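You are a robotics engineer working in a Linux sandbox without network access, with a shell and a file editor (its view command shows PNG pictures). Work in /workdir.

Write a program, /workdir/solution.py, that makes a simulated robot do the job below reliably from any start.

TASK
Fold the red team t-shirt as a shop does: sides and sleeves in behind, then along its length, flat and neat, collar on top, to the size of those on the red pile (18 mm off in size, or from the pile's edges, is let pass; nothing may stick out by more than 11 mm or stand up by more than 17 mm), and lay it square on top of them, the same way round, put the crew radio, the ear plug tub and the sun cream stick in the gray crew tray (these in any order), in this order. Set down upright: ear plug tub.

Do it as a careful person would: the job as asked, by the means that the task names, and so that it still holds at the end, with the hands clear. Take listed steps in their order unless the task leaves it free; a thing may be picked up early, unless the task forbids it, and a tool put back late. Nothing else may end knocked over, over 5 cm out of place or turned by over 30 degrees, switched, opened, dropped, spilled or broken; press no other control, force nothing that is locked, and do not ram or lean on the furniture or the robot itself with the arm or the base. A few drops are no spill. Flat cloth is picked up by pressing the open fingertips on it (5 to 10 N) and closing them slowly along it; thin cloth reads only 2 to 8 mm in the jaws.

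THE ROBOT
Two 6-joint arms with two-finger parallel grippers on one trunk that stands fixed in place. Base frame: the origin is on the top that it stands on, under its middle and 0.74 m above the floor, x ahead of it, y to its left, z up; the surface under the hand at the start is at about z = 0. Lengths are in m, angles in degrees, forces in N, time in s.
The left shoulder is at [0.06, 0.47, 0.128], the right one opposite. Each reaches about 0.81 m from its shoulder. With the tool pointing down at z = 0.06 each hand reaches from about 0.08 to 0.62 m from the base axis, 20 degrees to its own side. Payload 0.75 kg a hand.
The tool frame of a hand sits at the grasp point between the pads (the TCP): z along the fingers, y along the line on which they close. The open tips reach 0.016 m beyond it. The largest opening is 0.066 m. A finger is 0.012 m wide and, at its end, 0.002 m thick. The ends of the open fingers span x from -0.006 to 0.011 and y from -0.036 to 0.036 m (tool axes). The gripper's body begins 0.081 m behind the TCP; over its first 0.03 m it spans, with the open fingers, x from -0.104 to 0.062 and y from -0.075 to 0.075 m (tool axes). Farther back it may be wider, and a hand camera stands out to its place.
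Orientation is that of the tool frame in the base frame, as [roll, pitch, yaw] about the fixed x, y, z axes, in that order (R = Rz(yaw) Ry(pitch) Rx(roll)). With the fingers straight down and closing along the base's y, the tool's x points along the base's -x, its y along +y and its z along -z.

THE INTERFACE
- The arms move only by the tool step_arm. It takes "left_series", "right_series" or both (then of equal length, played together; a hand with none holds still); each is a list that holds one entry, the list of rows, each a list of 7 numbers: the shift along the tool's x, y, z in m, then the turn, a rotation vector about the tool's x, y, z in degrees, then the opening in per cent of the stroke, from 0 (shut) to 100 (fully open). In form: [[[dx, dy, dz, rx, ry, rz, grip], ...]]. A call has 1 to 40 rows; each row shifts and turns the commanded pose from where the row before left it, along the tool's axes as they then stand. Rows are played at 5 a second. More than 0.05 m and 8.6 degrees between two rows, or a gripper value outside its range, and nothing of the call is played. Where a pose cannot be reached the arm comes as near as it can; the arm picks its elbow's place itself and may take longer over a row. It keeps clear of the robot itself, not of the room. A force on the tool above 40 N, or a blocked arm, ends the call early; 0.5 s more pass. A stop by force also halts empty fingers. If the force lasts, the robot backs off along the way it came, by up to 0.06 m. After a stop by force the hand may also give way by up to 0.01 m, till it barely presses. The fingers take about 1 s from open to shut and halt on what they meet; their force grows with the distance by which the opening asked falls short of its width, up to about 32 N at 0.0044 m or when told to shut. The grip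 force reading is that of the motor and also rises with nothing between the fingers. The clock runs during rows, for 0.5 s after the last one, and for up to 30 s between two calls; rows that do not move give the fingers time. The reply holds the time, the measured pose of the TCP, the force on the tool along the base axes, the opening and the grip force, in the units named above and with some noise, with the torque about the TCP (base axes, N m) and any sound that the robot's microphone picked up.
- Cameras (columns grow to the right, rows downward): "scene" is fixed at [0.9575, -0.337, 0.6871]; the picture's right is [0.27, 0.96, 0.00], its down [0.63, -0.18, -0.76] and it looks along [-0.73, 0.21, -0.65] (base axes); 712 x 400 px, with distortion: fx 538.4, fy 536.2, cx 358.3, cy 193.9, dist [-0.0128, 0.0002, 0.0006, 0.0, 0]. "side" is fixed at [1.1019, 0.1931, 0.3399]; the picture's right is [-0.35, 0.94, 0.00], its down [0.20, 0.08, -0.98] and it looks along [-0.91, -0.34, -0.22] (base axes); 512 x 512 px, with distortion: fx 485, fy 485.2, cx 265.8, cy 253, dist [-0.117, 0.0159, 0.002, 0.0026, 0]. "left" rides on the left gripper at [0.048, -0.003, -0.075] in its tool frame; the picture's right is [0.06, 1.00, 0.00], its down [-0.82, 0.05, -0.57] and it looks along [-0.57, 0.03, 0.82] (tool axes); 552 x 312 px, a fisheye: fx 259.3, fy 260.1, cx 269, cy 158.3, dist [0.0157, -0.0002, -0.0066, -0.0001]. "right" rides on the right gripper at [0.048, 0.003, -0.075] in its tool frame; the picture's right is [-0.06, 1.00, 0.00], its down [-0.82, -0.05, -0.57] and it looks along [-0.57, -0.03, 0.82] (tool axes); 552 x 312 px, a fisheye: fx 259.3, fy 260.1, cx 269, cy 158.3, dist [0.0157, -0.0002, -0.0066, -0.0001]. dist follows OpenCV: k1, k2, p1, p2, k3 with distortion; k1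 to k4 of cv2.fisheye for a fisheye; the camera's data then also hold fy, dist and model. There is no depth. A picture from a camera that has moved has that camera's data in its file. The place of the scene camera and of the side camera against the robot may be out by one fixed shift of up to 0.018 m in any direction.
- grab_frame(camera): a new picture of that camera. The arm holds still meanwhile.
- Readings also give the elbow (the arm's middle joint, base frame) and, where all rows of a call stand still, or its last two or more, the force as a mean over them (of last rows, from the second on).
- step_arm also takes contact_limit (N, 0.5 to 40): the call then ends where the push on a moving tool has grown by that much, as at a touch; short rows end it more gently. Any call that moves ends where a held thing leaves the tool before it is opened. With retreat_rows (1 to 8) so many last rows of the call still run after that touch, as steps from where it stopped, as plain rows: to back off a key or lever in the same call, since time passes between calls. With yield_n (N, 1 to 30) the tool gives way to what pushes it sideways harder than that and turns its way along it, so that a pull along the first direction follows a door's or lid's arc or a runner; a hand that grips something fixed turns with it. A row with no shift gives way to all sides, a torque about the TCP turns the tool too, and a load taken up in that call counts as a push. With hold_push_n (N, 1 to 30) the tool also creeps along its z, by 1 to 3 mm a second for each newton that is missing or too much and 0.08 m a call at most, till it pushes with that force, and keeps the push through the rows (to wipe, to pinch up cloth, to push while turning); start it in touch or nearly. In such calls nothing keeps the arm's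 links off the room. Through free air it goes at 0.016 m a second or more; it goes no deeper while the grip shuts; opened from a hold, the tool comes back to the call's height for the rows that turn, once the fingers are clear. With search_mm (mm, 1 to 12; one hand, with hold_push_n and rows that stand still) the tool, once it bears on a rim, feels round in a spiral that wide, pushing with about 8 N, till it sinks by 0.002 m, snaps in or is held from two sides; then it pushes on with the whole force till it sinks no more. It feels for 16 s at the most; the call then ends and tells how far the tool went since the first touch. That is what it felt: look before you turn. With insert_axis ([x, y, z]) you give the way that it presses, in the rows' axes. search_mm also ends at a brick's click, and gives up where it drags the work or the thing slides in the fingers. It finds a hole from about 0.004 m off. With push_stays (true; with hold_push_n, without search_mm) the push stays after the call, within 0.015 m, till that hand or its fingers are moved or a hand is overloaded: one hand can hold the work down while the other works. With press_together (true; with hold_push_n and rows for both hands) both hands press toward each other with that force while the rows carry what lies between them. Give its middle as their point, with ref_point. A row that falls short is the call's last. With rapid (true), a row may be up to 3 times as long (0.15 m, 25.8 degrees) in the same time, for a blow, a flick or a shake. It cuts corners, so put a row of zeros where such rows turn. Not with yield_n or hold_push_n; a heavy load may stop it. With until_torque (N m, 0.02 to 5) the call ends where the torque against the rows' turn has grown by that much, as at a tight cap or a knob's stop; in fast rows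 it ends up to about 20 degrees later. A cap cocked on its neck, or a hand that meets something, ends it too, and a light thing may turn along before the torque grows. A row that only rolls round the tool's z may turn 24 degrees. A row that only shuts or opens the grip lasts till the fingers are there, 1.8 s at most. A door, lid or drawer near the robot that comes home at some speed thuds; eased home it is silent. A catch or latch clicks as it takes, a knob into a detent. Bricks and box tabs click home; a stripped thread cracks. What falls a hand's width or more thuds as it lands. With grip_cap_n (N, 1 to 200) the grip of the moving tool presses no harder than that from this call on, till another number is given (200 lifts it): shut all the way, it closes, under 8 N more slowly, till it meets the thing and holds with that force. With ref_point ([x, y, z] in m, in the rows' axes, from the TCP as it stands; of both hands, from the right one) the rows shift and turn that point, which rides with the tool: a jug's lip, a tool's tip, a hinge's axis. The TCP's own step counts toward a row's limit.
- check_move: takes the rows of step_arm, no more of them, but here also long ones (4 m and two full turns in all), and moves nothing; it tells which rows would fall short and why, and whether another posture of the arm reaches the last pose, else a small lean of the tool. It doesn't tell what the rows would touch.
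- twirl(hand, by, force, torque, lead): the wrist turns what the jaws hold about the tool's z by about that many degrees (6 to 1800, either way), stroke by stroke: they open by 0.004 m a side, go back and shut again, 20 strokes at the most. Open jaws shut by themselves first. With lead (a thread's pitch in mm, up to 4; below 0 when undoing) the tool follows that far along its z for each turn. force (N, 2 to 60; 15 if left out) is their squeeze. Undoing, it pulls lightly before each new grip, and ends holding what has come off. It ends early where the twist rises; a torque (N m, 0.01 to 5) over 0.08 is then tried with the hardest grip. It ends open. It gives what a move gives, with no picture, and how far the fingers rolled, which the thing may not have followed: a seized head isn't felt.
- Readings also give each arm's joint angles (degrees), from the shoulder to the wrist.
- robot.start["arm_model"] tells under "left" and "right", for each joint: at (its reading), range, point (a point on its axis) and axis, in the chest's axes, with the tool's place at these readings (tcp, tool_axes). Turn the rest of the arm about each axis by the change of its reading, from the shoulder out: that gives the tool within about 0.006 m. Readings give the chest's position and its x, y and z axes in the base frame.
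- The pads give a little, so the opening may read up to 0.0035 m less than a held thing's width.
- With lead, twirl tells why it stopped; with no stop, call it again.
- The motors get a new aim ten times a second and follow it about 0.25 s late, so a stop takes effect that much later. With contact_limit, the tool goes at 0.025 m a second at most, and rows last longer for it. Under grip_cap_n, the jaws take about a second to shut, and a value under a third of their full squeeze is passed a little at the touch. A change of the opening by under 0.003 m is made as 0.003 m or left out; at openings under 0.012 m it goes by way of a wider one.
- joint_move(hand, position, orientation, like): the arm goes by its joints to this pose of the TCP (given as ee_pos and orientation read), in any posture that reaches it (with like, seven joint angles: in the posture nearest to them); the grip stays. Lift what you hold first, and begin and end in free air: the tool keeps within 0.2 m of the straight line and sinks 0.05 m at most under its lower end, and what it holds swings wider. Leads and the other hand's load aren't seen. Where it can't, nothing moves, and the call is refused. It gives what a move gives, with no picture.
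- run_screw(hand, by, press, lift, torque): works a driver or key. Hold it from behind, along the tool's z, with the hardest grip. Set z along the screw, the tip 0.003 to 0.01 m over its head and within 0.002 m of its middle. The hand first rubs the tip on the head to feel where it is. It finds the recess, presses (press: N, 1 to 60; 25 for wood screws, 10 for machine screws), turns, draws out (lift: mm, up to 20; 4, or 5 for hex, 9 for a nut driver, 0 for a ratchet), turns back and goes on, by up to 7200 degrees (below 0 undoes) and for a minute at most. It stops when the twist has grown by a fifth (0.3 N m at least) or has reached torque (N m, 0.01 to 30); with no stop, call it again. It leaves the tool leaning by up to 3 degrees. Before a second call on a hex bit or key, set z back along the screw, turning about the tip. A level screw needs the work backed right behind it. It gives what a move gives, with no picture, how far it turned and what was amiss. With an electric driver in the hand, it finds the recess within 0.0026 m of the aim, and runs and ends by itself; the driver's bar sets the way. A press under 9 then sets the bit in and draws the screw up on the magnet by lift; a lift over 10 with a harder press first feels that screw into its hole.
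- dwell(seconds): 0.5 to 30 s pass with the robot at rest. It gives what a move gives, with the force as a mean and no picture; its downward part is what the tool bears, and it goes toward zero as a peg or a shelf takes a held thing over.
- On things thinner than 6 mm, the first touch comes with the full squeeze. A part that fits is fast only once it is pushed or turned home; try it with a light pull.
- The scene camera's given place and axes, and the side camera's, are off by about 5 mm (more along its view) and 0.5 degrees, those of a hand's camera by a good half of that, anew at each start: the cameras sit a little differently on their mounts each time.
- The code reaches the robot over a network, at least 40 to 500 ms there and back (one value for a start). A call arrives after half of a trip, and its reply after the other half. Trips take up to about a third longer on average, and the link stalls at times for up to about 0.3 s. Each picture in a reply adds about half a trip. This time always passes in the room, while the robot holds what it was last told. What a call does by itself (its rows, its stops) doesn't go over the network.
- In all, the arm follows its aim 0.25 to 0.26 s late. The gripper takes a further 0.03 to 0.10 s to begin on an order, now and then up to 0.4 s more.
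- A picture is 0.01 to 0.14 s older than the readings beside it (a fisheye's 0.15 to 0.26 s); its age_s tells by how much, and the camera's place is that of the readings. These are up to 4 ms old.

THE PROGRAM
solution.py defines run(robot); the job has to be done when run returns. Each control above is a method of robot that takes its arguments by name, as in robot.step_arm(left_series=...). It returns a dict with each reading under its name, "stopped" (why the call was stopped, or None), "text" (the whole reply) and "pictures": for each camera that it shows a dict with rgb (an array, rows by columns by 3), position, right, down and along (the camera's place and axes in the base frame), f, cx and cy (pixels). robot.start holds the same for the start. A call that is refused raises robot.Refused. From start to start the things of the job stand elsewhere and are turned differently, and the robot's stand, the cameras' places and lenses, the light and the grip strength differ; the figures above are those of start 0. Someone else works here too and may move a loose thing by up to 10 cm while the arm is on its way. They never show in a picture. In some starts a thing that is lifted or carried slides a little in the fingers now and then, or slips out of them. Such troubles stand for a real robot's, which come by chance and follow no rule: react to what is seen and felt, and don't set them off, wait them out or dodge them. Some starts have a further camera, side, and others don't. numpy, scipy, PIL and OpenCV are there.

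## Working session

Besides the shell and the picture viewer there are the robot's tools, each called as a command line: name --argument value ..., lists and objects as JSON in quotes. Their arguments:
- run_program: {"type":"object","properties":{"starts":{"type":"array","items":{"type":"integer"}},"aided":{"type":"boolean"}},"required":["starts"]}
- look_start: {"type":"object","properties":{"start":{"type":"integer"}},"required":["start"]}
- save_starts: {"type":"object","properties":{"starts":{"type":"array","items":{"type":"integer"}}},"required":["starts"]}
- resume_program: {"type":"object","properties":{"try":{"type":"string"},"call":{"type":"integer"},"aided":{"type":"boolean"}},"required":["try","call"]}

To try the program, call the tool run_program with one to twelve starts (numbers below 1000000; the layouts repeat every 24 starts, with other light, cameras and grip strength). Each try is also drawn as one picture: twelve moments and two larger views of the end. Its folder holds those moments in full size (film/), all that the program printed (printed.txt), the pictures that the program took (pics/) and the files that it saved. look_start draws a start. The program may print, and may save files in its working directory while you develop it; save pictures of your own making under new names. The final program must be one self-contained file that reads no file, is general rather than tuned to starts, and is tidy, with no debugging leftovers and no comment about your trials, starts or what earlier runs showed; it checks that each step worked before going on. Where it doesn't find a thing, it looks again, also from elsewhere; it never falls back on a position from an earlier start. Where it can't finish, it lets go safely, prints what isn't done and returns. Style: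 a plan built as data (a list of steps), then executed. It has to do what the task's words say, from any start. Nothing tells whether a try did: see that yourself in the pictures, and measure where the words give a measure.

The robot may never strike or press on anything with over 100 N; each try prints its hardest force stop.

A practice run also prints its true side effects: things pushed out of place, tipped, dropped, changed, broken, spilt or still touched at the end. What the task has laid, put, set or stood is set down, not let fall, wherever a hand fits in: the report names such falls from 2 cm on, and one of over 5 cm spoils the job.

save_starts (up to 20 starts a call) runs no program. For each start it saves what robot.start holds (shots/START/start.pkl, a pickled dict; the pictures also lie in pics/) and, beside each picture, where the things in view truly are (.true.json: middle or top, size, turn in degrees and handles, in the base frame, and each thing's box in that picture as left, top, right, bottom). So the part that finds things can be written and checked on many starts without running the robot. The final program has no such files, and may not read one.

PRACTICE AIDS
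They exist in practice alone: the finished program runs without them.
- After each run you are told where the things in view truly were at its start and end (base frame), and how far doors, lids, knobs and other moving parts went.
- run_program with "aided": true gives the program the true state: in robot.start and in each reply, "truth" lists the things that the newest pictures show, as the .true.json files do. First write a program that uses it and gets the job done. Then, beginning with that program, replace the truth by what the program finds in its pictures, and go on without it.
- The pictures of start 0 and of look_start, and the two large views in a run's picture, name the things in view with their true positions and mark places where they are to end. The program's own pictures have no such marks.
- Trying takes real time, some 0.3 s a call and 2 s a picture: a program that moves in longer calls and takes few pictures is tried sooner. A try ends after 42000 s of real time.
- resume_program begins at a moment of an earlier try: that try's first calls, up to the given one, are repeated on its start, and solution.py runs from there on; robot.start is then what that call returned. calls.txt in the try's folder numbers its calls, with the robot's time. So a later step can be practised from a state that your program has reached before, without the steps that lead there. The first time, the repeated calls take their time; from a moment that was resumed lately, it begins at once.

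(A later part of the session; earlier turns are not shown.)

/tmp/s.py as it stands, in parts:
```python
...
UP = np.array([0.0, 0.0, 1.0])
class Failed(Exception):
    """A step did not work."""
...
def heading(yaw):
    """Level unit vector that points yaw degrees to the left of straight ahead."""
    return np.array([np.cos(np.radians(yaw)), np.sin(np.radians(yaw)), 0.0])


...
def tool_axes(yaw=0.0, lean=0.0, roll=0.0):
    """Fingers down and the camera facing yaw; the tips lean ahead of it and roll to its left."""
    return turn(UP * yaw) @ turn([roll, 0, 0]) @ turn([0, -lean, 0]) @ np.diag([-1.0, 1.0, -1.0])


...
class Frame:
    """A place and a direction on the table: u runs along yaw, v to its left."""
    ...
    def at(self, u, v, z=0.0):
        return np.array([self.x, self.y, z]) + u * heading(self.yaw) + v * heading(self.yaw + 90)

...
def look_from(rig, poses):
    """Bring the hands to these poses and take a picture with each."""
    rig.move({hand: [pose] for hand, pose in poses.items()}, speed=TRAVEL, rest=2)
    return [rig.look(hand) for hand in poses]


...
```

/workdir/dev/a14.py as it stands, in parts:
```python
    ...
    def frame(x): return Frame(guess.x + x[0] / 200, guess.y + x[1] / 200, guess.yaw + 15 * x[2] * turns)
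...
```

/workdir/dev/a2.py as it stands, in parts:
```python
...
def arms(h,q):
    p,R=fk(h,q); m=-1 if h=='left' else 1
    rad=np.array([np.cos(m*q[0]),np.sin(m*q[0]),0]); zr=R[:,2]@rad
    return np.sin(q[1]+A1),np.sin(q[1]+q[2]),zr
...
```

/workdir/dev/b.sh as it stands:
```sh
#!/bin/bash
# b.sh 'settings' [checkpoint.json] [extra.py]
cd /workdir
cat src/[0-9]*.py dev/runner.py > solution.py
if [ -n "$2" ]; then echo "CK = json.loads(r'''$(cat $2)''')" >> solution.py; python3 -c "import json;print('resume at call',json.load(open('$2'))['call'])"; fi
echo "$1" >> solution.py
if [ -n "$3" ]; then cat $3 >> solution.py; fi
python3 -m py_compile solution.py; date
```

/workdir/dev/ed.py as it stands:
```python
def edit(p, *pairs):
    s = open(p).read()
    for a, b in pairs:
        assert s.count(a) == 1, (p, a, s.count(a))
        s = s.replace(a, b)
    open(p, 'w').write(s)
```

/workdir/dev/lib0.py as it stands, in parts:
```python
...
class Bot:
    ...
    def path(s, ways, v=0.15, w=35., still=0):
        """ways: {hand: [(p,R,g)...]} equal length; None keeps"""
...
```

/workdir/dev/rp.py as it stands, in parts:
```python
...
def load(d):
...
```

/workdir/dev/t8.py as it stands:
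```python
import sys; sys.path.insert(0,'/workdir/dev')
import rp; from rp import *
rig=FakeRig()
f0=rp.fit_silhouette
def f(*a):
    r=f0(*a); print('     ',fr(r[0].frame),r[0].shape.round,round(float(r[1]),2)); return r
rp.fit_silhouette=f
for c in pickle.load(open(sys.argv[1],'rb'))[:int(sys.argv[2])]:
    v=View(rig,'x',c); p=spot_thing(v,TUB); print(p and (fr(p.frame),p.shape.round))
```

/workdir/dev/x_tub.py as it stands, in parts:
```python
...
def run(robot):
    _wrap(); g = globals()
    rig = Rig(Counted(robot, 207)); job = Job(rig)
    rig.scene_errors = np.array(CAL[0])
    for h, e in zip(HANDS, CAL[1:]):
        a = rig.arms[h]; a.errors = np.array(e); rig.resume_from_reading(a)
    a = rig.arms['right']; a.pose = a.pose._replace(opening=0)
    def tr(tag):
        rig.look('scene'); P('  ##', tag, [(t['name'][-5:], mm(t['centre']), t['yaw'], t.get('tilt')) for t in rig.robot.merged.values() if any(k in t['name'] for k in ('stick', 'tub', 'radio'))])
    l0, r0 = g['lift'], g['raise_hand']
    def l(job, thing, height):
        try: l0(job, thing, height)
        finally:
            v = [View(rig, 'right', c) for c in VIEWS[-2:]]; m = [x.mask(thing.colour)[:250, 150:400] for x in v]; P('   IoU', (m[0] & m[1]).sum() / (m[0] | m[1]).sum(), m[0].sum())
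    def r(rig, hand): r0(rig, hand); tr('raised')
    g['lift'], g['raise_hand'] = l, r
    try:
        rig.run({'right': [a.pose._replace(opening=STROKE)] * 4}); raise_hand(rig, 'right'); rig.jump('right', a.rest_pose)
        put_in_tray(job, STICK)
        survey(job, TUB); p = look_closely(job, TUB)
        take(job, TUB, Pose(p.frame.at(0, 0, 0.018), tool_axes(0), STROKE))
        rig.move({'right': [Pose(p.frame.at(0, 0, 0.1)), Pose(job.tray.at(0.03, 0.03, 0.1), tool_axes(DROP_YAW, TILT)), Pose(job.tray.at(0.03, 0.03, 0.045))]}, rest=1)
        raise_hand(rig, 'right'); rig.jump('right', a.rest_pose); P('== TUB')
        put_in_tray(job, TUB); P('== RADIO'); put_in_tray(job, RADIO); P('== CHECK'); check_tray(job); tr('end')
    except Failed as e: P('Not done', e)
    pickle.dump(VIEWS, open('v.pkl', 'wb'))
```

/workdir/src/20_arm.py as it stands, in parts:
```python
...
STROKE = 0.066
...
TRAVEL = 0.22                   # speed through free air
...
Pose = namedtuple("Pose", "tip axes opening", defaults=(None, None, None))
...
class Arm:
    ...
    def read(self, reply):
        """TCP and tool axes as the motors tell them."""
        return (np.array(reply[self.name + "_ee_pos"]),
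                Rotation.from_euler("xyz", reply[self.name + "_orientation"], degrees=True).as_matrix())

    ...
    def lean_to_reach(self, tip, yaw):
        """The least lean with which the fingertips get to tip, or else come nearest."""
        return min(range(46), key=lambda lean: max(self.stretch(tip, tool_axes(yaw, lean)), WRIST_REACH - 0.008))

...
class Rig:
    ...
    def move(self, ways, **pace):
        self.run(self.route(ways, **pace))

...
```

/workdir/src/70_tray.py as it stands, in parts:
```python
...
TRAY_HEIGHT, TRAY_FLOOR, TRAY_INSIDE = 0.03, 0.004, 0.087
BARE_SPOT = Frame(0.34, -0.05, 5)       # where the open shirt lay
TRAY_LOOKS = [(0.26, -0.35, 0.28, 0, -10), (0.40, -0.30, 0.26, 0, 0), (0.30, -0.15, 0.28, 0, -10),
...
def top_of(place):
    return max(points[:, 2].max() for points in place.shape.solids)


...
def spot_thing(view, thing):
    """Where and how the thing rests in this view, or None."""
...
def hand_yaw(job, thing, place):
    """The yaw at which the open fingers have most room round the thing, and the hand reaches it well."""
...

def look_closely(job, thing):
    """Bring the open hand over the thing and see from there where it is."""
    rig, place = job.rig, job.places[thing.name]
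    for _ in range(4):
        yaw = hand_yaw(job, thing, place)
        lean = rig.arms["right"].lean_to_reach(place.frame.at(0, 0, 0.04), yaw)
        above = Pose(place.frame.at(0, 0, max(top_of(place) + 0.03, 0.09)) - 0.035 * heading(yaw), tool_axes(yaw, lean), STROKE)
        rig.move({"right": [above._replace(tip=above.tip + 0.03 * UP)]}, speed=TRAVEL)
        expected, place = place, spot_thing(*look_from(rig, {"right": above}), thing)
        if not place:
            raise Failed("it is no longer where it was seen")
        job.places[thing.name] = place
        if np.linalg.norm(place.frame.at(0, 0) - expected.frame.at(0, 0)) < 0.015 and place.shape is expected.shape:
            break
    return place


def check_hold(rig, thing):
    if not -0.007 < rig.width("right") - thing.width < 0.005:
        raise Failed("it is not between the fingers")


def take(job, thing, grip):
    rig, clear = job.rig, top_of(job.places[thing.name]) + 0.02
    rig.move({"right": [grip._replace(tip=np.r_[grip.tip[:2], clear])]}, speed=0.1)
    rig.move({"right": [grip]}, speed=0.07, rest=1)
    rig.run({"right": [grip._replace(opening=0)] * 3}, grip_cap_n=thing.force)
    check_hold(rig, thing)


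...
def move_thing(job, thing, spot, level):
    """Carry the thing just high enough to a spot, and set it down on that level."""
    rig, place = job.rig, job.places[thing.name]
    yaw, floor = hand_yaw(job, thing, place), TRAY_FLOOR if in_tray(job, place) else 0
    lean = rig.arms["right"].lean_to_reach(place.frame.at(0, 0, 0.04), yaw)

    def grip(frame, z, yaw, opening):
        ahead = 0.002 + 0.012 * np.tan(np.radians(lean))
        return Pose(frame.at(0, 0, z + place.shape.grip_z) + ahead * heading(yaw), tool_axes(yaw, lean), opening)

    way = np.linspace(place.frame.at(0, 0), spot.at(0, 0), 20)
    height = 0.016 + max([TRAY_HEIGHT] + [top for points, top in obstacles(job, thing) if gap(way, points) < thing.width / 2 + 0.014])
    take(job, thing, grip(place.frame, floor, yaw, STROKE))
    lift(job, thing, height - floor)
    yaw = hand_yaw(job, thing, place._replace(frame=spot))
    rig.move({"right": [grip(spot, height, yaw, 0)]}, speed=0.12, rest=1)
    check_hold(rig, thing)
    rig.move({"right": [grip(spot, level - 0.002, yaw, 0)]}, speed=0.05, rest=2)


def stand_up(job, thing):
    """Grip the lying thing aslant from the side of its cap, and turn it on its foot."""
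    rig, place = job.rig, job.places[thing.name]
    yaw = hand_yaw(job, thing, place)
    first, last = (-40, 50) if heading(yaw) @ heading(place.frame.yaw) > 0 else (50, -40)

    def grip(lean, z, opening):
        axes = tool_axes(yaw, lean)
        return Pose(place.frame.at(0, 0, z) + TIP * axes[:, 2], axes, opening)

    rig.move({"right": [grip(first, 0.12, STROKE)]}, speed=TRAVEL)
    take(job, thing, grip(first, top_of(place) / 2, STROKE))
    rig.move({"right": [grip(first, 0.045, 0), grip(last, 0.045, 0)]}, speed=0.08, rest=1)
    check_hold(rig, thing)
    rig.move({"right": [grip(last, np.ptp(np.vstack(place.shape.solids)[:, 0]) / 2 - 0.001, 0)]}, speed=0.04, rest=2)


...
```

```bash
cd /workdir; grep  "##\|==\|spot ear\|IoU\|STOP\|Not" runs/093_start225/log.txt | grep -v "None \[" | cut -c1-150 | sed -n '/== TUB/,/== RADIO/p'
```

```text
== TUB
   spot ear plug tub (427,-294,302.0) LYING [view 10]
   spot ear plug tub (427,-296,301.7) LYING [view 11]
   IoU 0.969904101203836 9774
  ## raised [('radio', [572, -193, 15], 92.0, 0), ('g tub', [332, -51, 21], -84.0, 90), ('stick', [340, -349, 39], 108.0, 0)]
   spot ear plug tub (335,-43,0.0) [view 15]
   spot ear plug tub (337,-52,5.6) LYING [view 16]
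   spot ear plug tub (337,-52,5.3) LYING [view 17]
  ## raised [('radio', [572, -193, 15], 92.0, 0), ('g tub', [330, -53, 23], -73.0, 0), ('stick', [340, -349, 39], 108.0, 0)]
   spot ear plug tub (334,-53,0.0) [view 20]
  ## raised [('radio', [572, -193, 15], 92.0, 0), ('g tub', [330, -53, 23], -73.0, 0), ('stick', [340, -349, 39], 108.0, 0)]
   spot ear plug tub (334,-53,0.0) [view 24]
  ## raised [('radio', [572, -193, 15], 92.0, 0), ('g tub', [330, -53, 23], -73.0, 0), ('stick', [340, -349, 39], 108.0, 0)]
   spot ear plug tub (334,-52,0.0) [view 28]
  ## raised [('radio', [572, -193, 15], 92.0, 0), ('g tub', [330, -53, 23], -73.0, 0), ('stick', [340, -349, 39], 108.0, 0)]
   spot ear plug tub (334,-53,0.0) [view 32]
  ## raised [('radio', [572, -193, 15], 92.0, 0), ('g tub', [330, -53, 23], -73.0, 0), ('stick', [340, -349, 39], 108.0, 0)]
   spot ear plug tub (334,-53,0.0) [view 36]
  ## raised [('radio', [572, -193, 15], 92.0, 0), ('g tub', [330, -53, 23], -73.0, 0), ('stick', [340, -349, 39], 108.0, 0)]
   spot ear plug tub (334,-53,0.0) [view 40]
  ## raised [('radio', [572, -193, 15], 92.0, 0), ('g tub', [330, -53, 23], -73.0, 0), ('stick', [340, -349, 39], 108.0, 0)]
   spot ear plug tub (334,-52,0.0) [view 44]
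  ## raised [('radio', [572, -193, 15], 92.0, 0), ('g tub', [330, -53, 23], -73.0, 0), ('stick', [340, -349, 39], 108.0, 0)]
Not done the ear plug tub does not get to rest in the tray as it should
```

```bash
cd /workdir && python3 - <<'E'
import pickle,cv2,numpy as np
V=pickle.load(open('runs/093_start225/v.pkl','rb')); V=[V[i] for i in (15,20,21)]
cv2.imwrite('view/b.png',np.hstack([v['rgb'][:,:,::-1] for v in V]))
pickle.dump(V,open('dev/tub93.pkl','wb'))
E
OMP_NUM_THREADS=1 python3 dev/t8.py dev/tub93.pkl 3
```

```text
      (335,-43,0.0) True 0.73
      (333,-56,-6.5) False 0.72
      (329,-47,98.9) False 0.67
      (325,-50,122.7) False 0.68
      (315,-56,188.7) False 0.72
      (315,-70,222.9) False 0.67
      (333,-73,292.5) False 0.67
('(335,-43,0.0)', True)
      (334,-53,0.0) True 0.9
('(334,-53,0.0)', True)
      (337,-52,0.0) True 0.15
      (339,-54,-82.3) False 0.04
      (338,-50,101.9) False 0.04
      (317,-52,190.1) False 0.04
      (317,-49,190.4) False 0.04
      (318,-59,187.2) False 0.04
      (337,-58,261.0) False 0.04
None
```

View /workdir/view/b.png

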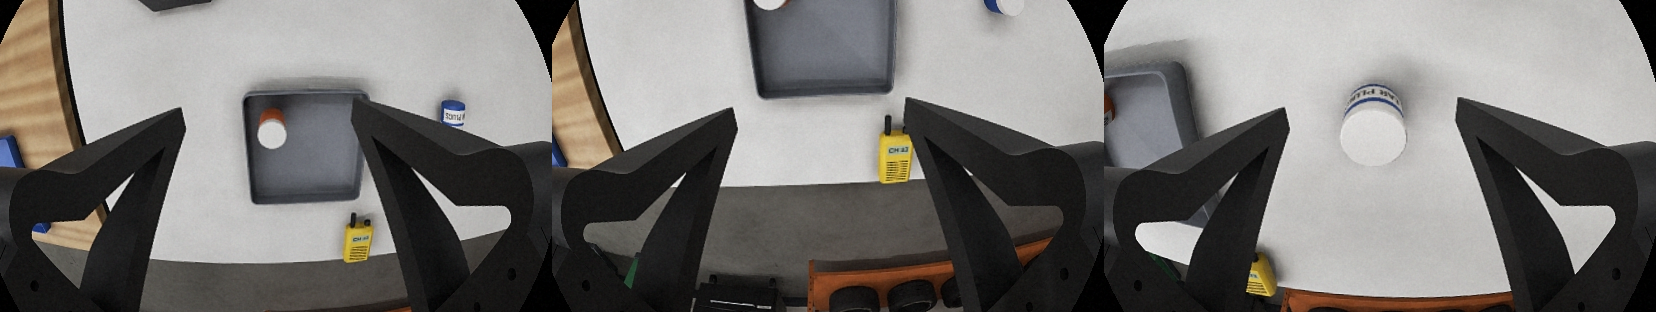

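```bash
cd /workdir && python3 - <<'E'
import sys; sys.path.insert(0,'dev')
from ed import edit
s=open('src/70_tray.py').read()
i=s.index('def look_closely('); j=s.index('def check_hold(')
s=s[:i]+'''def look_closely(job, thing):
    """Bring the open hand over the thing and see from there where it is; from other sides if a label hides its colour."""
    rig, other_sides = job.rig, [100, -60]
    yaw = hand_yaw(job, thing, job.places[thing.name])
    for _ in range(5):
        expected = job.places[thing.name]
        axes = tool_axes(yaw, rig.arms["right"].lean_to_reach(expected.frame.at(0, 0, 0.04), yaw))
        above = Pose(expected.frame.at(0, 0, HOVER_Z) - 0.035 * heading(yaw), axes, STROKE)
        rig.move({"right": [above._replace(tip=above.tip + 0.03 * UP)]}, speed=TRAVEL)
        place = spot_thing(*look_from(rig, {"right": above}), thing)
        if place:
            job.places[thing.name] = place
            if np.linalg.norm(place.frame.at(0, 0) - expected.frame.at(0, 0)) < 0.015 and place.shape is expected.shape:
                return place
        elif other_sides:
            yaw = other_sides.pop(0)
        else:
            break
    raise Failed("it is no longer where it was seen")


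'''+s[j:]
open('src/70_tray.py','w').write(s)
edit('src/70_tray.py',
('''    rig, clear = job.rig, top_of(job.places[thing.name]) + 0.02
    rig.move({"right": [grip._replace(tip=np.r_[grip.tip[:2], clear])]}, speed=0.1)
    rig.move({"right": [grip]}, speed=0.07, rest=1)
''','''    rig.move({"right": [grip._replace(tip=np.r_[grip.tip[:2], HOVER_Z])]}, speed=0.12)
    rig.move({"right": [grip]}, speed=0.07, rest=1)
'''),
('def take(job, thing, grip):','def take(rig, thing, grip):'),
('take(job, thing, grip(place.frame, floor, yaw, STROKE))','take(rig, thing, grip(place.frame, floor, yaw, STROKE))'),
('''    rig.move({"right": [grip(first, 0.12, STROKE)]}, speed=TRAVEL)
    take(job, thing, ''','''    take(rig, thing, '''),
('BARE_SPOT = Frame','HOVER_Z = 0.095                 # of the fingertips, clear of the tallest thing\nBARE_SPOT = Frame'),
('Frame(0.34, -0.05, 5)        #','Frame(0.34, -0.05, 5)   #'))
E
sed -i 's/take(job, TUB/take(rig, TUB/' dev/x_tub.py; dev/b.sh "DROP_YAW=122; TILT=52" "" dev/x_tub.py
```

```text
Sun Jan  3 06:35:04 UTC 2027Traceback (most recent call last):
  File "<stdin>", line 28, in <module>
  File "/workdir/dev/ed.py", line 4, in edit
    assert s.count(a) == 1, (p, a, s.count(a))
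           ^^^^^^^^^^^^^^^
AssertionError: ('src/70_tray.py', 'Frame(0.34, -0.05, 5)        #', 0)
```

resume_program --try "087_start225" --call 207 --aided true

```text
start 225: the program crashed; ended at 402 s after 7 calls; force stops 0; side effects: none; picture: runs/094_start225/film.png
truly, at the start (base frame, m): red team t-shirt middle [0.371, 0.1, 0.002], its own corners (two of the hem, then the upper outer ends) [[0.631, -0.082, 0.002], [0.631, 0.282, 0.003], [0.244, 0.374, 0.003], [0.244, -0.174, 0.003]], the middle of its top edge [0.147, 0.1, 0.002], 100% lying open; crew radio middle [0.572, -0.193, 0.015], turned 92.0 degrees; gray crew tray top [0.385, -0.3, 0.004], turned 90.0 degrees; ear plug tub middle [0.528, -0.337, 0.023], turned 80.0 degrees; sun cream stick middle [0.548, -0.406, 0.035], turned 70.0 degrees; gray crew tray middle [0.385, -0.3, 0.015], turned 90.0 degrees
truly, at the end (base frame, m): red team t-shirt middle [0.377, 0.535, 0.052], its own corners (two of the hem, then the upper outer ends) [[0.241, 0.508, 0.043], [0.278, 0.606, 0.048], [0.307, 0.494, 0.055], [0.342, 0.59, 0.051]], the middle of its top edge [0.258, 0.551, 0.047], 29% lying open; crew radio middle [0.572, -0.193, 0.015], turned 92.0 degrees; gray crew tray top [0.385, -0.3, 0.004], turned 90.0 degrees; ear plug tub middle [0.528, -0.337, 0.023], turned 80.0 degrees; sun cream stick middle [0.548, -0.409, 0.035], turned 68.0 degrees; folded team t-shirt middle [0.36, 0.545, 0.031], turned 79.0 degrees; gray crew tray middle [0.385, -0.3, 0.015], turned 90.0 degrees; folded team t-shirt middle [0.359, 0.552, 0.01], turned 80.0 degrees
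Traceback (most recent call last):
  File "solution.py", line 1581, in run
    put_in_tray(job, STICK)
    ~~~~~~~~~~~^^^^^^^^^^^^
  File "solution.py", line 1362, in put_in_tray
    place = look_closely(job, thing)
  File "solution.py", line 1267, in look_closely
    above = Pose(expected.frame.at(0, 0, HOVER_Z) - 0.035 * heading(yaw), axes, STROKE)
                                         ^^^^^^^
NameError: name 'HOVER_Z' is not defined
```

```bash
cd /workdir; grep  "##\|==\|spot ear\|IoU\|STOP\|Not" runs/094_start225/log.txt | cut -c1-150 | sed -n '/== TUB/,/== RADIO/p'
```

```text
(no output)
```

```bash
cd /workdir && ls src dev && cat src/70_tray.py
```

```text
dev:
a1.py
a10.py
a11.py
a12.py
a13.py
a14.py
a15.py
a2.py
a3.pkl
a3.py
a4.py
a5.py
a6.py
a7.py
a8.py
a9.py
b.sh
cam.py
dbg.py
dry.py
dv.py
e1.py
e10.py
e11.py
e12.py
e13.py
e14.py
e15.py
e16.py
e17.py
e18.py
e19.py
e2.py
e20.py
e21.py
e22.py
e23.py
e24.py
e25.py
e26.py
e27.py
e28.py
e29.py
e3.py
e30.py
e31.py
e32.py
e4.py
e40.py
e41.py
e5.py
e6.py
e7.py
e8.py
e9.py
ed.py
ev.py
feas.py
final_077.py
final_087.py
fl.py
fold_common.py
fs.py
fu.py
fv.py
go.sh
kin.py
lg.sh
lib0.py
lo.py
lp.py
mont.py
off.py
pileo.py
pu.py
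pv.py
rg.py
rp.py
runner.py
rv.py
sl.py
sm.py
sp.py
sv.py
t1.py
t2.py
t3.py
t4.py
t5.py
t6.py
t7.py
t8.py
t9.py
tl.py
top.py
truth.py
tub90.pkl
tub91.pkl
tub93.pkl
two.py
wd.py
x_f.py
x_lay.py
x_lay2.py
x_lay3.py
x_lay4.py
x_nochk.py
x_p.py
x_rel.py
x_rel2.py
x_res.py
x_res2.py
x_sm.py
x_sm2.py
x_stick.py
x_tub.py
xl.sh

src:
00_head.py
10_geometry.py
20_arm.py
30_vision.py
40_calibrate.py
50_fold.py
60_pile.py
70_tray.py
80_plan.py
90_run.py
# ---------------------------------------------------------------- the things for the tray

# A way in which a thing can rest: the corners of its coloured body and of its white cap, if it has one.
# What is not round from above has its length along u. grip_z is that of the fingertips over its foot.
Shape = namedtuple("Shape", "solids round grip_z")
# The slot is its place in the tray, whose u points away from the robot.
Thing = namedtuple("Thing", "name colour width force slot shapes")
Place = namedtuple("Place", "frame shape")


def rounded_box(half_length, half_width, corner):
    return np.array([(u * (half_length - corner * a), v * (half_width - corner * b))
                     for u, v in ((1, 1), (1, -1), (-1, -1), (-1, 1)) for a, b in ((1, 0), (0, 1))[::u * v]])


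def solid(corners, low, high):
    return np.array([(*corner[:2], z) for corner in corners for z in (low, high)])


def capped_cylinder(radius, cap_radius, cap_z, height, grip_z):
    """Its shapes, upright and lying."""
    circle = np.array([heading(angle) for angle in range(0, 360, 15)])
    solids = [solid(radius * circle, 0, cap_z), solid(cap_radius * circle, cap_z, height)]
    return [Shape(solids, True, grip_z), Shape([s[:, ::-1] + [-height / 2, 0, cap_radius] for s in solids], False, 0.005)]


STICK = Thing("sun cream stick", ORANGE, 0.035, 12, (-0.045, -0.048), capped_cylinder(0.017, 0.018, 0.054, 0.07, 0.022))
TUB = Thing("ear plug tub", BLUE, 0.041, 12, (0.042, -0.044), capped_cylinder(0.0205, 0.021, 0.032, 0.045, 0.012))
RADIO = Thing("crew radio", YELLOW, 0.052, 25, (0, 0.032), [Shape([solid(rounded_box(0.045, 0.026, 0.006), 0.002, 0.027)], False, 0.005)])
THINGS = (STICK, TUB, RADIO)
TRAY_OUTLINE = prism(rounded_box(0.089, 0.089, 0.008), 0.026, 0.03)
TRAY_HEIGHT, TRAY_FLOOR, TRAY_INSIDE = 0.03, 0.004, 0.087
BARE_SPOT = Frame(0.34, -0.05, 5)       # where the open shirt lay
TRAY_LOOKS = [(0.26, -0.35, 0.28, 0, -10), (0.40, -0.30, 0.26, 0, 0), (0.30, -0.15, 0.28, 0, -10),
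              (0.32, -0.50, 0.28, 0, -10), (0.44, -0.48, 0.24, 80, 0), (0.16, -0.30, 0.26, 0, -10)]


def solids_at(place):
    return [np.c_[place.frame.to_table(points[:, :2]), points[:, 2]] for points in place.shape.solids]


def top_of(place):
    return max(points[:, 2].max() for points in place.shape.solids)


def silhouette(view, place):
    """How much of each pixel a thing's coloured body would cover, and how much its cap."""
    canvas = np.zeros((*2 * np.array(view.rgb.shape[:2]), 2), np.uint8)
    parts = zip(solids_at(place), ((255, 0), (0, 255)))
    for points, shade in sorted(parts, key=lambda part: -np.linalg.norm(part[0].mean(0) - view.place()[0])):
        cv2.fillConvexPoly(canvas, cv2.convexHull(np.round(32 * view.pixels(points) + 8).astype(np.int32)), shade, shift=4)
    return np.moveaxis(cv2.resize(canvas, view.rgb.shape[1::-1], interpolation=cv2.INTER_AREA), -1, 0) / np.float32(255)


def fit_silhouette(view, patch, shape, yaw):
    """The place at which the shape covers a patch of the picture best, and how well, 1 at best.

    What the patch spans is label or cap. The fingers and other coloured things may hide a part of the shape.
    """
    hull = cv2.convexHull(np.argwhere(patch)[:, ::-1].astype(np.int32))
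    spanned = cv2.fillConvexPoly(np.zeros(patch.shape, np.uint8), hull, 1) > 0
    not_body = np.where((view.hsv[..., 2] > 0.2) & (view.hsv[..., 1] < 0.45), 1, 0.15) * ~spanned

    def middle(image):
        return view.on_level(view.rays(ndimage.center_of_mass(image)[::-1]), shape.solids[0][:, 2].mean())[0]

    spot = target = middle(patch)
    for _ in range(3):
        body, _ = silhouette(view, Place(Frame(*spot, yaw), shape))
        if body.any():
            spot = spot + 0.8 * (target - middle(body))

    def place(x):
        return Place(Frame(*(spot + x[:2] / 200), yaw + (0 if shape.round else 15 * x[2])), shape)

    def misfit(x):
        body, cap = silhouette(view, place(x))
        return -body[spanned].sum() / (spanned.sum() - cap[spanned & ~patch].sum() + np.vdot(body, not_body))

    best = optimize.minimize(misfit, np.zeros(3), method="Nelder-Mead",
                             options={"initial_simplex": np.eye(4, 3), "xatol": 0.05, "fatol": 0.003})
    return place(best.x), -best.fun


def patches_of(view, colour):
    """The small patches of a colour on the right half of the table. Those that lie close together count as one."""
    labels, count = ndimage.label(view.mask(colour))
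    spots = {}
    for label in range(1, count + 1):
        points = view.on_level(view.rays(np.argwhere(labels == label)[:, ::-1]), 0.02)
        if np.ptp(points, axis=0).max() < 0.15 and np.linalg.norm(points.mean(0) - [0.3, -0.3]) < 0.45:
            spots[label] = points.mean(0)
    groups = {tuple(label for label in spots if np.linalg.norm(spots[label] - spot) < 0.05) for spot in spots.values()}
    return [patch for patch in (np.isin(labels, group) for group in groups) if patch.sum() > 50]


def spot_thing(view, thing):
    """Where and how the thing rests in this view, or None."""
    patches, fits = patches_of(view, thing.colour), []
    for shape in thing.shapes:
        yaws = [0] if shape.round else range(0, 180 * len(shape.solids), 60)
        fits += [fit_silhouette(view, patch, shape, yaw) for patch in patches for yaw in yaws]
        if any(match > 0.8 for _, match in fits):
            break

    def merit(fit):
        """A lying thing's body looks much the same either way round; its cap is the bright end."""
        cap = silhouette(view, fit[0])[1]
        return fit[1] + 0.3 * np.vdot(cap, view.hsv[..., 2]) / (cap.sum() + 1)
    return max((fit for fit in fits if fit[1] > 0.45), key=merit, default=[None])[0]


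def spot_tray(view, before):
    """The tray's frame in this view, or None. A part of it is enough if that is where it was before."""
    rough, score = match_outline([view], GRAY, TRAY_OUTLINE, range(-45, 45, 5))
    fit = fit_place([view], GRAY, TRAY_OUTLINE, rough)
    if before and fit.seen > 0.35 and off_by(fit.values, before, 0.005, 0.005, 3) < 1:
        return before
    return fit.values if score > 0.3 and fit.seen > 0.52 else None


def survey(job, sought):
    """Look from one place after another till the tray and the sought thing have been seen."""
    before, job.tray, job.places[sought.name] = job.tray, None, None
    for x, y, z, yaw, lean in TRAY_LOOKS:
        view, = look_from(job.rig, {"right": Pose(np.array([x, y, z]), tool_axes(yaw, lean), STROKE)})
        job.tray = job.tray or spot_tray(view, before)
        for thing in THINGS:
            job.places[thing.name] = spot_thing(view, thing) or job.places.get(thing.name)
        if job.tray and job.places[sought.name]:
            return job.places[sought.name]
    raise Failed(f"the {sought.name if job.tray else 'tray'} is not to be seen")


def in_tray(job, place):
    return np.abs(job.tray.to_own(np.vstack(solids_at(place)))).max() < TRAY_INSIDE


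def tipped(thing, place):
    return thing is TUB and not place.shape.round


def footprint(place):
    return points_along(cv2.convexHull(np.vstack(solids_at(place))[:, :2].astype(np.float32))[:, 0], 30)


def obstacles(job, thing):
    """Points round the tray and round each of the other things, with their heights."""
    others = [job.places[other.name] for other in THINGS if other is not thing and job.places.get(other.name)]
    return ([(points_along(placed(TRAY_OUTLINE, job.tray)[:, :2]), TRAY_HEIGHT)]
            + [(footprint(place), top_of(place) + TRAY_FLOOR) for place in others])


def gap(points, others):
    return np.linalg.norm(points[:, None, :2] - others[:, :2], axis=-1).min()


def free_slot(job, thing):
    """The thing's slot in the tray, or the nearest place with room if something lies in the way."""
    outline = footprint(job.places[thing.name]._replace(frame=Frame(0, 0, 0)))
    covered, around = np.vstack([outline, outline / 2]), np.vstack([points for points, _ in obstacles(job, thing)])

    def merit(slot):
        return min(gap(job.tray.shifted(*slot).to_table(covered), around), 0.008) - np.hypot(*(slot - thing.slot)) / 50
    shifts = np.stack(np.meshgrid(*[np.arange(-0.12, 0.121, 0.006)] * 2), -1).reshape(-1, 2)
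    slots = [slot for slot in thing.slot + shifts if np.abs(slot + outline).max() < TRAY_INSIDE]
    return job.tray.shifted(*max(slots, key=merit))


def hand_yaw(job, thing, place):
    """The yaw at which the open fingers have most room round the thing, and the hand reaches it well."""
    arm, frame = job.rig.arms["right"], place.frame
    if not place.shape.round:
        return (frame.yaw + 70) % 180 - 70

    def merit(yaw):
        fingers = Frame(frame.x, frame.y, yaw).to_table([(0, 0.036), (0, -0.036), (0, 0.052), (0, -0.052)])
        room = min(0.022, *(gap(fingers, points) for points, _ in obstacles(job, thing)))
        return room - arm.lean_to_reach(frame.at(0, 0, 0.04), yaw) / 3000 - abs(yaw - 15) / 3e4
    return max(range(-60, 91, 10), key=merit)


def look_closely(job, thing):
    """Bring the open hand over the thing and see from there where it is; from other sides if a label hides its colour."""
    rig, other_sides = job.rig, [100, -60]
    yaw = hand_yaw(job, thing, job.places[thing.name])
    for _ in range(5):
        expected = job.places[thing.name]
        axes = tool_axes(yaw, rig.arms["right"].lean_to_reach(expected.frame.at(0, 0, 0.04), yaw))
        above = Pose(expected.frame.at(0, 0, HOVER_Z) - 0.035 * heading(yaw), axes, STROKE)
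        rig.move({"right": [above._replace(tip=above.tip + 0.03 * UP)]}, speed=TRAVEL)
        place = spot_thing(*look_from(rig, {"right": above}), thing)
        if place:
            job.places[thing.name] = place
            if np.linalg.norm(place.frame.at(0, 0) - expected.frame.at(0, 0)) < 0.015 and place.shape is expected.shape:
                return place
        elif other_sides:
            yaw = other_sides.pop(0)
        else:
            break
    raise Failed("it is no longer where it was seen")


def check_hold(rig, thing):
    if not -0.007 < rig.width("right") - thing.width < 0.005:
        raise Failed("it is not between the fingers")


def take(job, thing, grip):
    rig, clear = job.rig, top_of(job.places[thing.name]) + 0.02
    rig.move({"right": [grip._replace(tip=np.r_[grip.tip[:2], clear])]}, speed=0.1)
    rig.move({"right": [grip]}, speed=0.07, rest=1)
    rig.run({"right": [grip._replace(opening=0)] * 3}, grip_cap_n=thing.force)
    check_hold(rig, thing)


def lift(job, thing, height):
    """Lift the gripped thing. If the hand's camera then has it elsewhere, it has slid and is put back."""
    rig, grip = job.rig, job.rig.arms["right"].pose
    before = rig.look("right")
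    near = ndimage.binary_dilation(silhouette(before, job.places[thing.name])[0], iterations=12)
    rig.move({"right": [grip._replace(tip=grip.tip + height * UP)]}, speed=0.08)
    was, now = (view.mask(thing.colour) & near for view in (before, rig.look("right")))
    check_hold(rig, thing)
    if (was & now).sum() < 0.5 * (was | now).sum():
        rig.run(rig.route({"right": [grip]}, speed=0.05), grip_cap_n=thing.force / 3)
        raise Failed("it has slid in the fingers")


def move_thing(job, thing, spot, level):
    """Carry the thing just high enough to a spot, and set it down on that level."""
    rig, place = job.rig, job.places[thing.name]
    yaw, floor = hand_yaw(job, thing, place), TRAY_FLOOR if in_tray(job, place) else 0
    lean = rig.arms["right"].lean_to_reach(place.frame.at(0, 0, 0.04), yaw)

    def grip(frame, z, yaw, opening):
        ahead = 0.002 + 0.012 * np.tan(np.radians(lean))
        return Pose(frame.at(0, 0, z + place.shape.grip_z) + ahead * heading(yaw), tool_axes(yaw, lean), opening)

    way = np.linspace(place.frame.at(0, 0), spot.at(0, 0), 20)
    height = 0.016 + max([TRAY_HEIGHT] + [top for points, top in obstacles(job, thing) if gap(way, points) < thing.width / 2 + 0.014])
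    take(job, thing, grip(place.frame, floor, yaw, STROKE))
    lift(job, thing, height - floor)
    yaw = hand_yaw(job, thing, place._replace(frame=spot))
    rig.move({"right": [grip(spot, height, yaw, 0)]}, speed=0.12, rest=1)
    check_hold(rig, thing)
    rig.move({"right": [grip(spot, level - 0.002, yaw, 0)]}, speed=0.05, rest=2)


def stand_up(job, thing):
    """Grip the lying thing aslant from the side of its cap, and turn it on its foot."""
    rig, place = job.rig, job.places[thing.name]
    yaw = hand_yaw(job, thing, place)
    first, last = (-40, 50) if heading(yaw) @ heading(place.frame.yaw) > 0 else (50, -40)

    def grip(lean, z, opening):
        axes = tool_axes(yaw, lean)
        return Pose(place.frame.at(0, 0, z) + TIP * axes[:, 2], axes, opening)

    rig.move({"right": [grip(first, 0.12, STROKE)]}, speed=TRAVEL)
    take(job, thing, grip(first, top_of(place) / 2, STROKE))
    rig.move({"right": [grip(first, 0.045, 0), grip(last, 0.045, 0)]}, speed=0.08, rest=1)
    check_hold(rig, thing)
    rig.move({"right": [grip(last, np.ptp(np.vstack(place.shape.solids)[:, 0]) / 2 - 0.001, 0)]}, speed=0.04, rest=2)


def raise_hand(rig, hand):
    """Open the fingers just enough and go straight up."""
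    arm = rig.arms[hand]
    rig.move({hand: [Pose(None, None, max(arm.pose.opening, min(rig.width(hand) + 0.018, STROKE)))]}, rest=2)
    rig.move({hand: [Pose(np.array([*arm.pose.tip[:2], max(arm.pose.tip[2], 0.12)]))]}, speed=0.12)


def put_in_tray(job, thing):
    """Do what the thing still needs, till it is seen in the tray. A tipped tub is first stood up on the bare table."""
    rig = job.rig

    def done(place):
        return in_tray(job, place) and not tipped(thing, place)

    for _ in range(9):
        if done(survey(job, thing)):
            return
        try:
            place = look_closely(job, thing)
            if done(place):
                return raise_hand(rig, "right")
            if not tipped(thing, place):
                move_thing(job, thing, free_slot(job, thing), TRAY_FLOOR)
            elif off_by(replace(place.frame, yaw=hand_yaw(job, thing, place)), BARE_SPOT, 0.04, 0.04, 22) < 1:
                stand_up(job, thing)
            else:
                move_thing(job, thing, BARE_SPOT, 0)
            raise_hand(rig, "right")
        except Failed as trouble:
            print(f"{thing.name}: {trouble}; trying again")
            raise_hand(rig, "right")
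            rig.jump("right", rig.arms["right"].rest_pose)
    raise Failed(f"the {thing.name} does not get to rest in the tray as it should")


def check_tray(job):
    for thing in THINGS:
        put_in_tray(job, thing)
```

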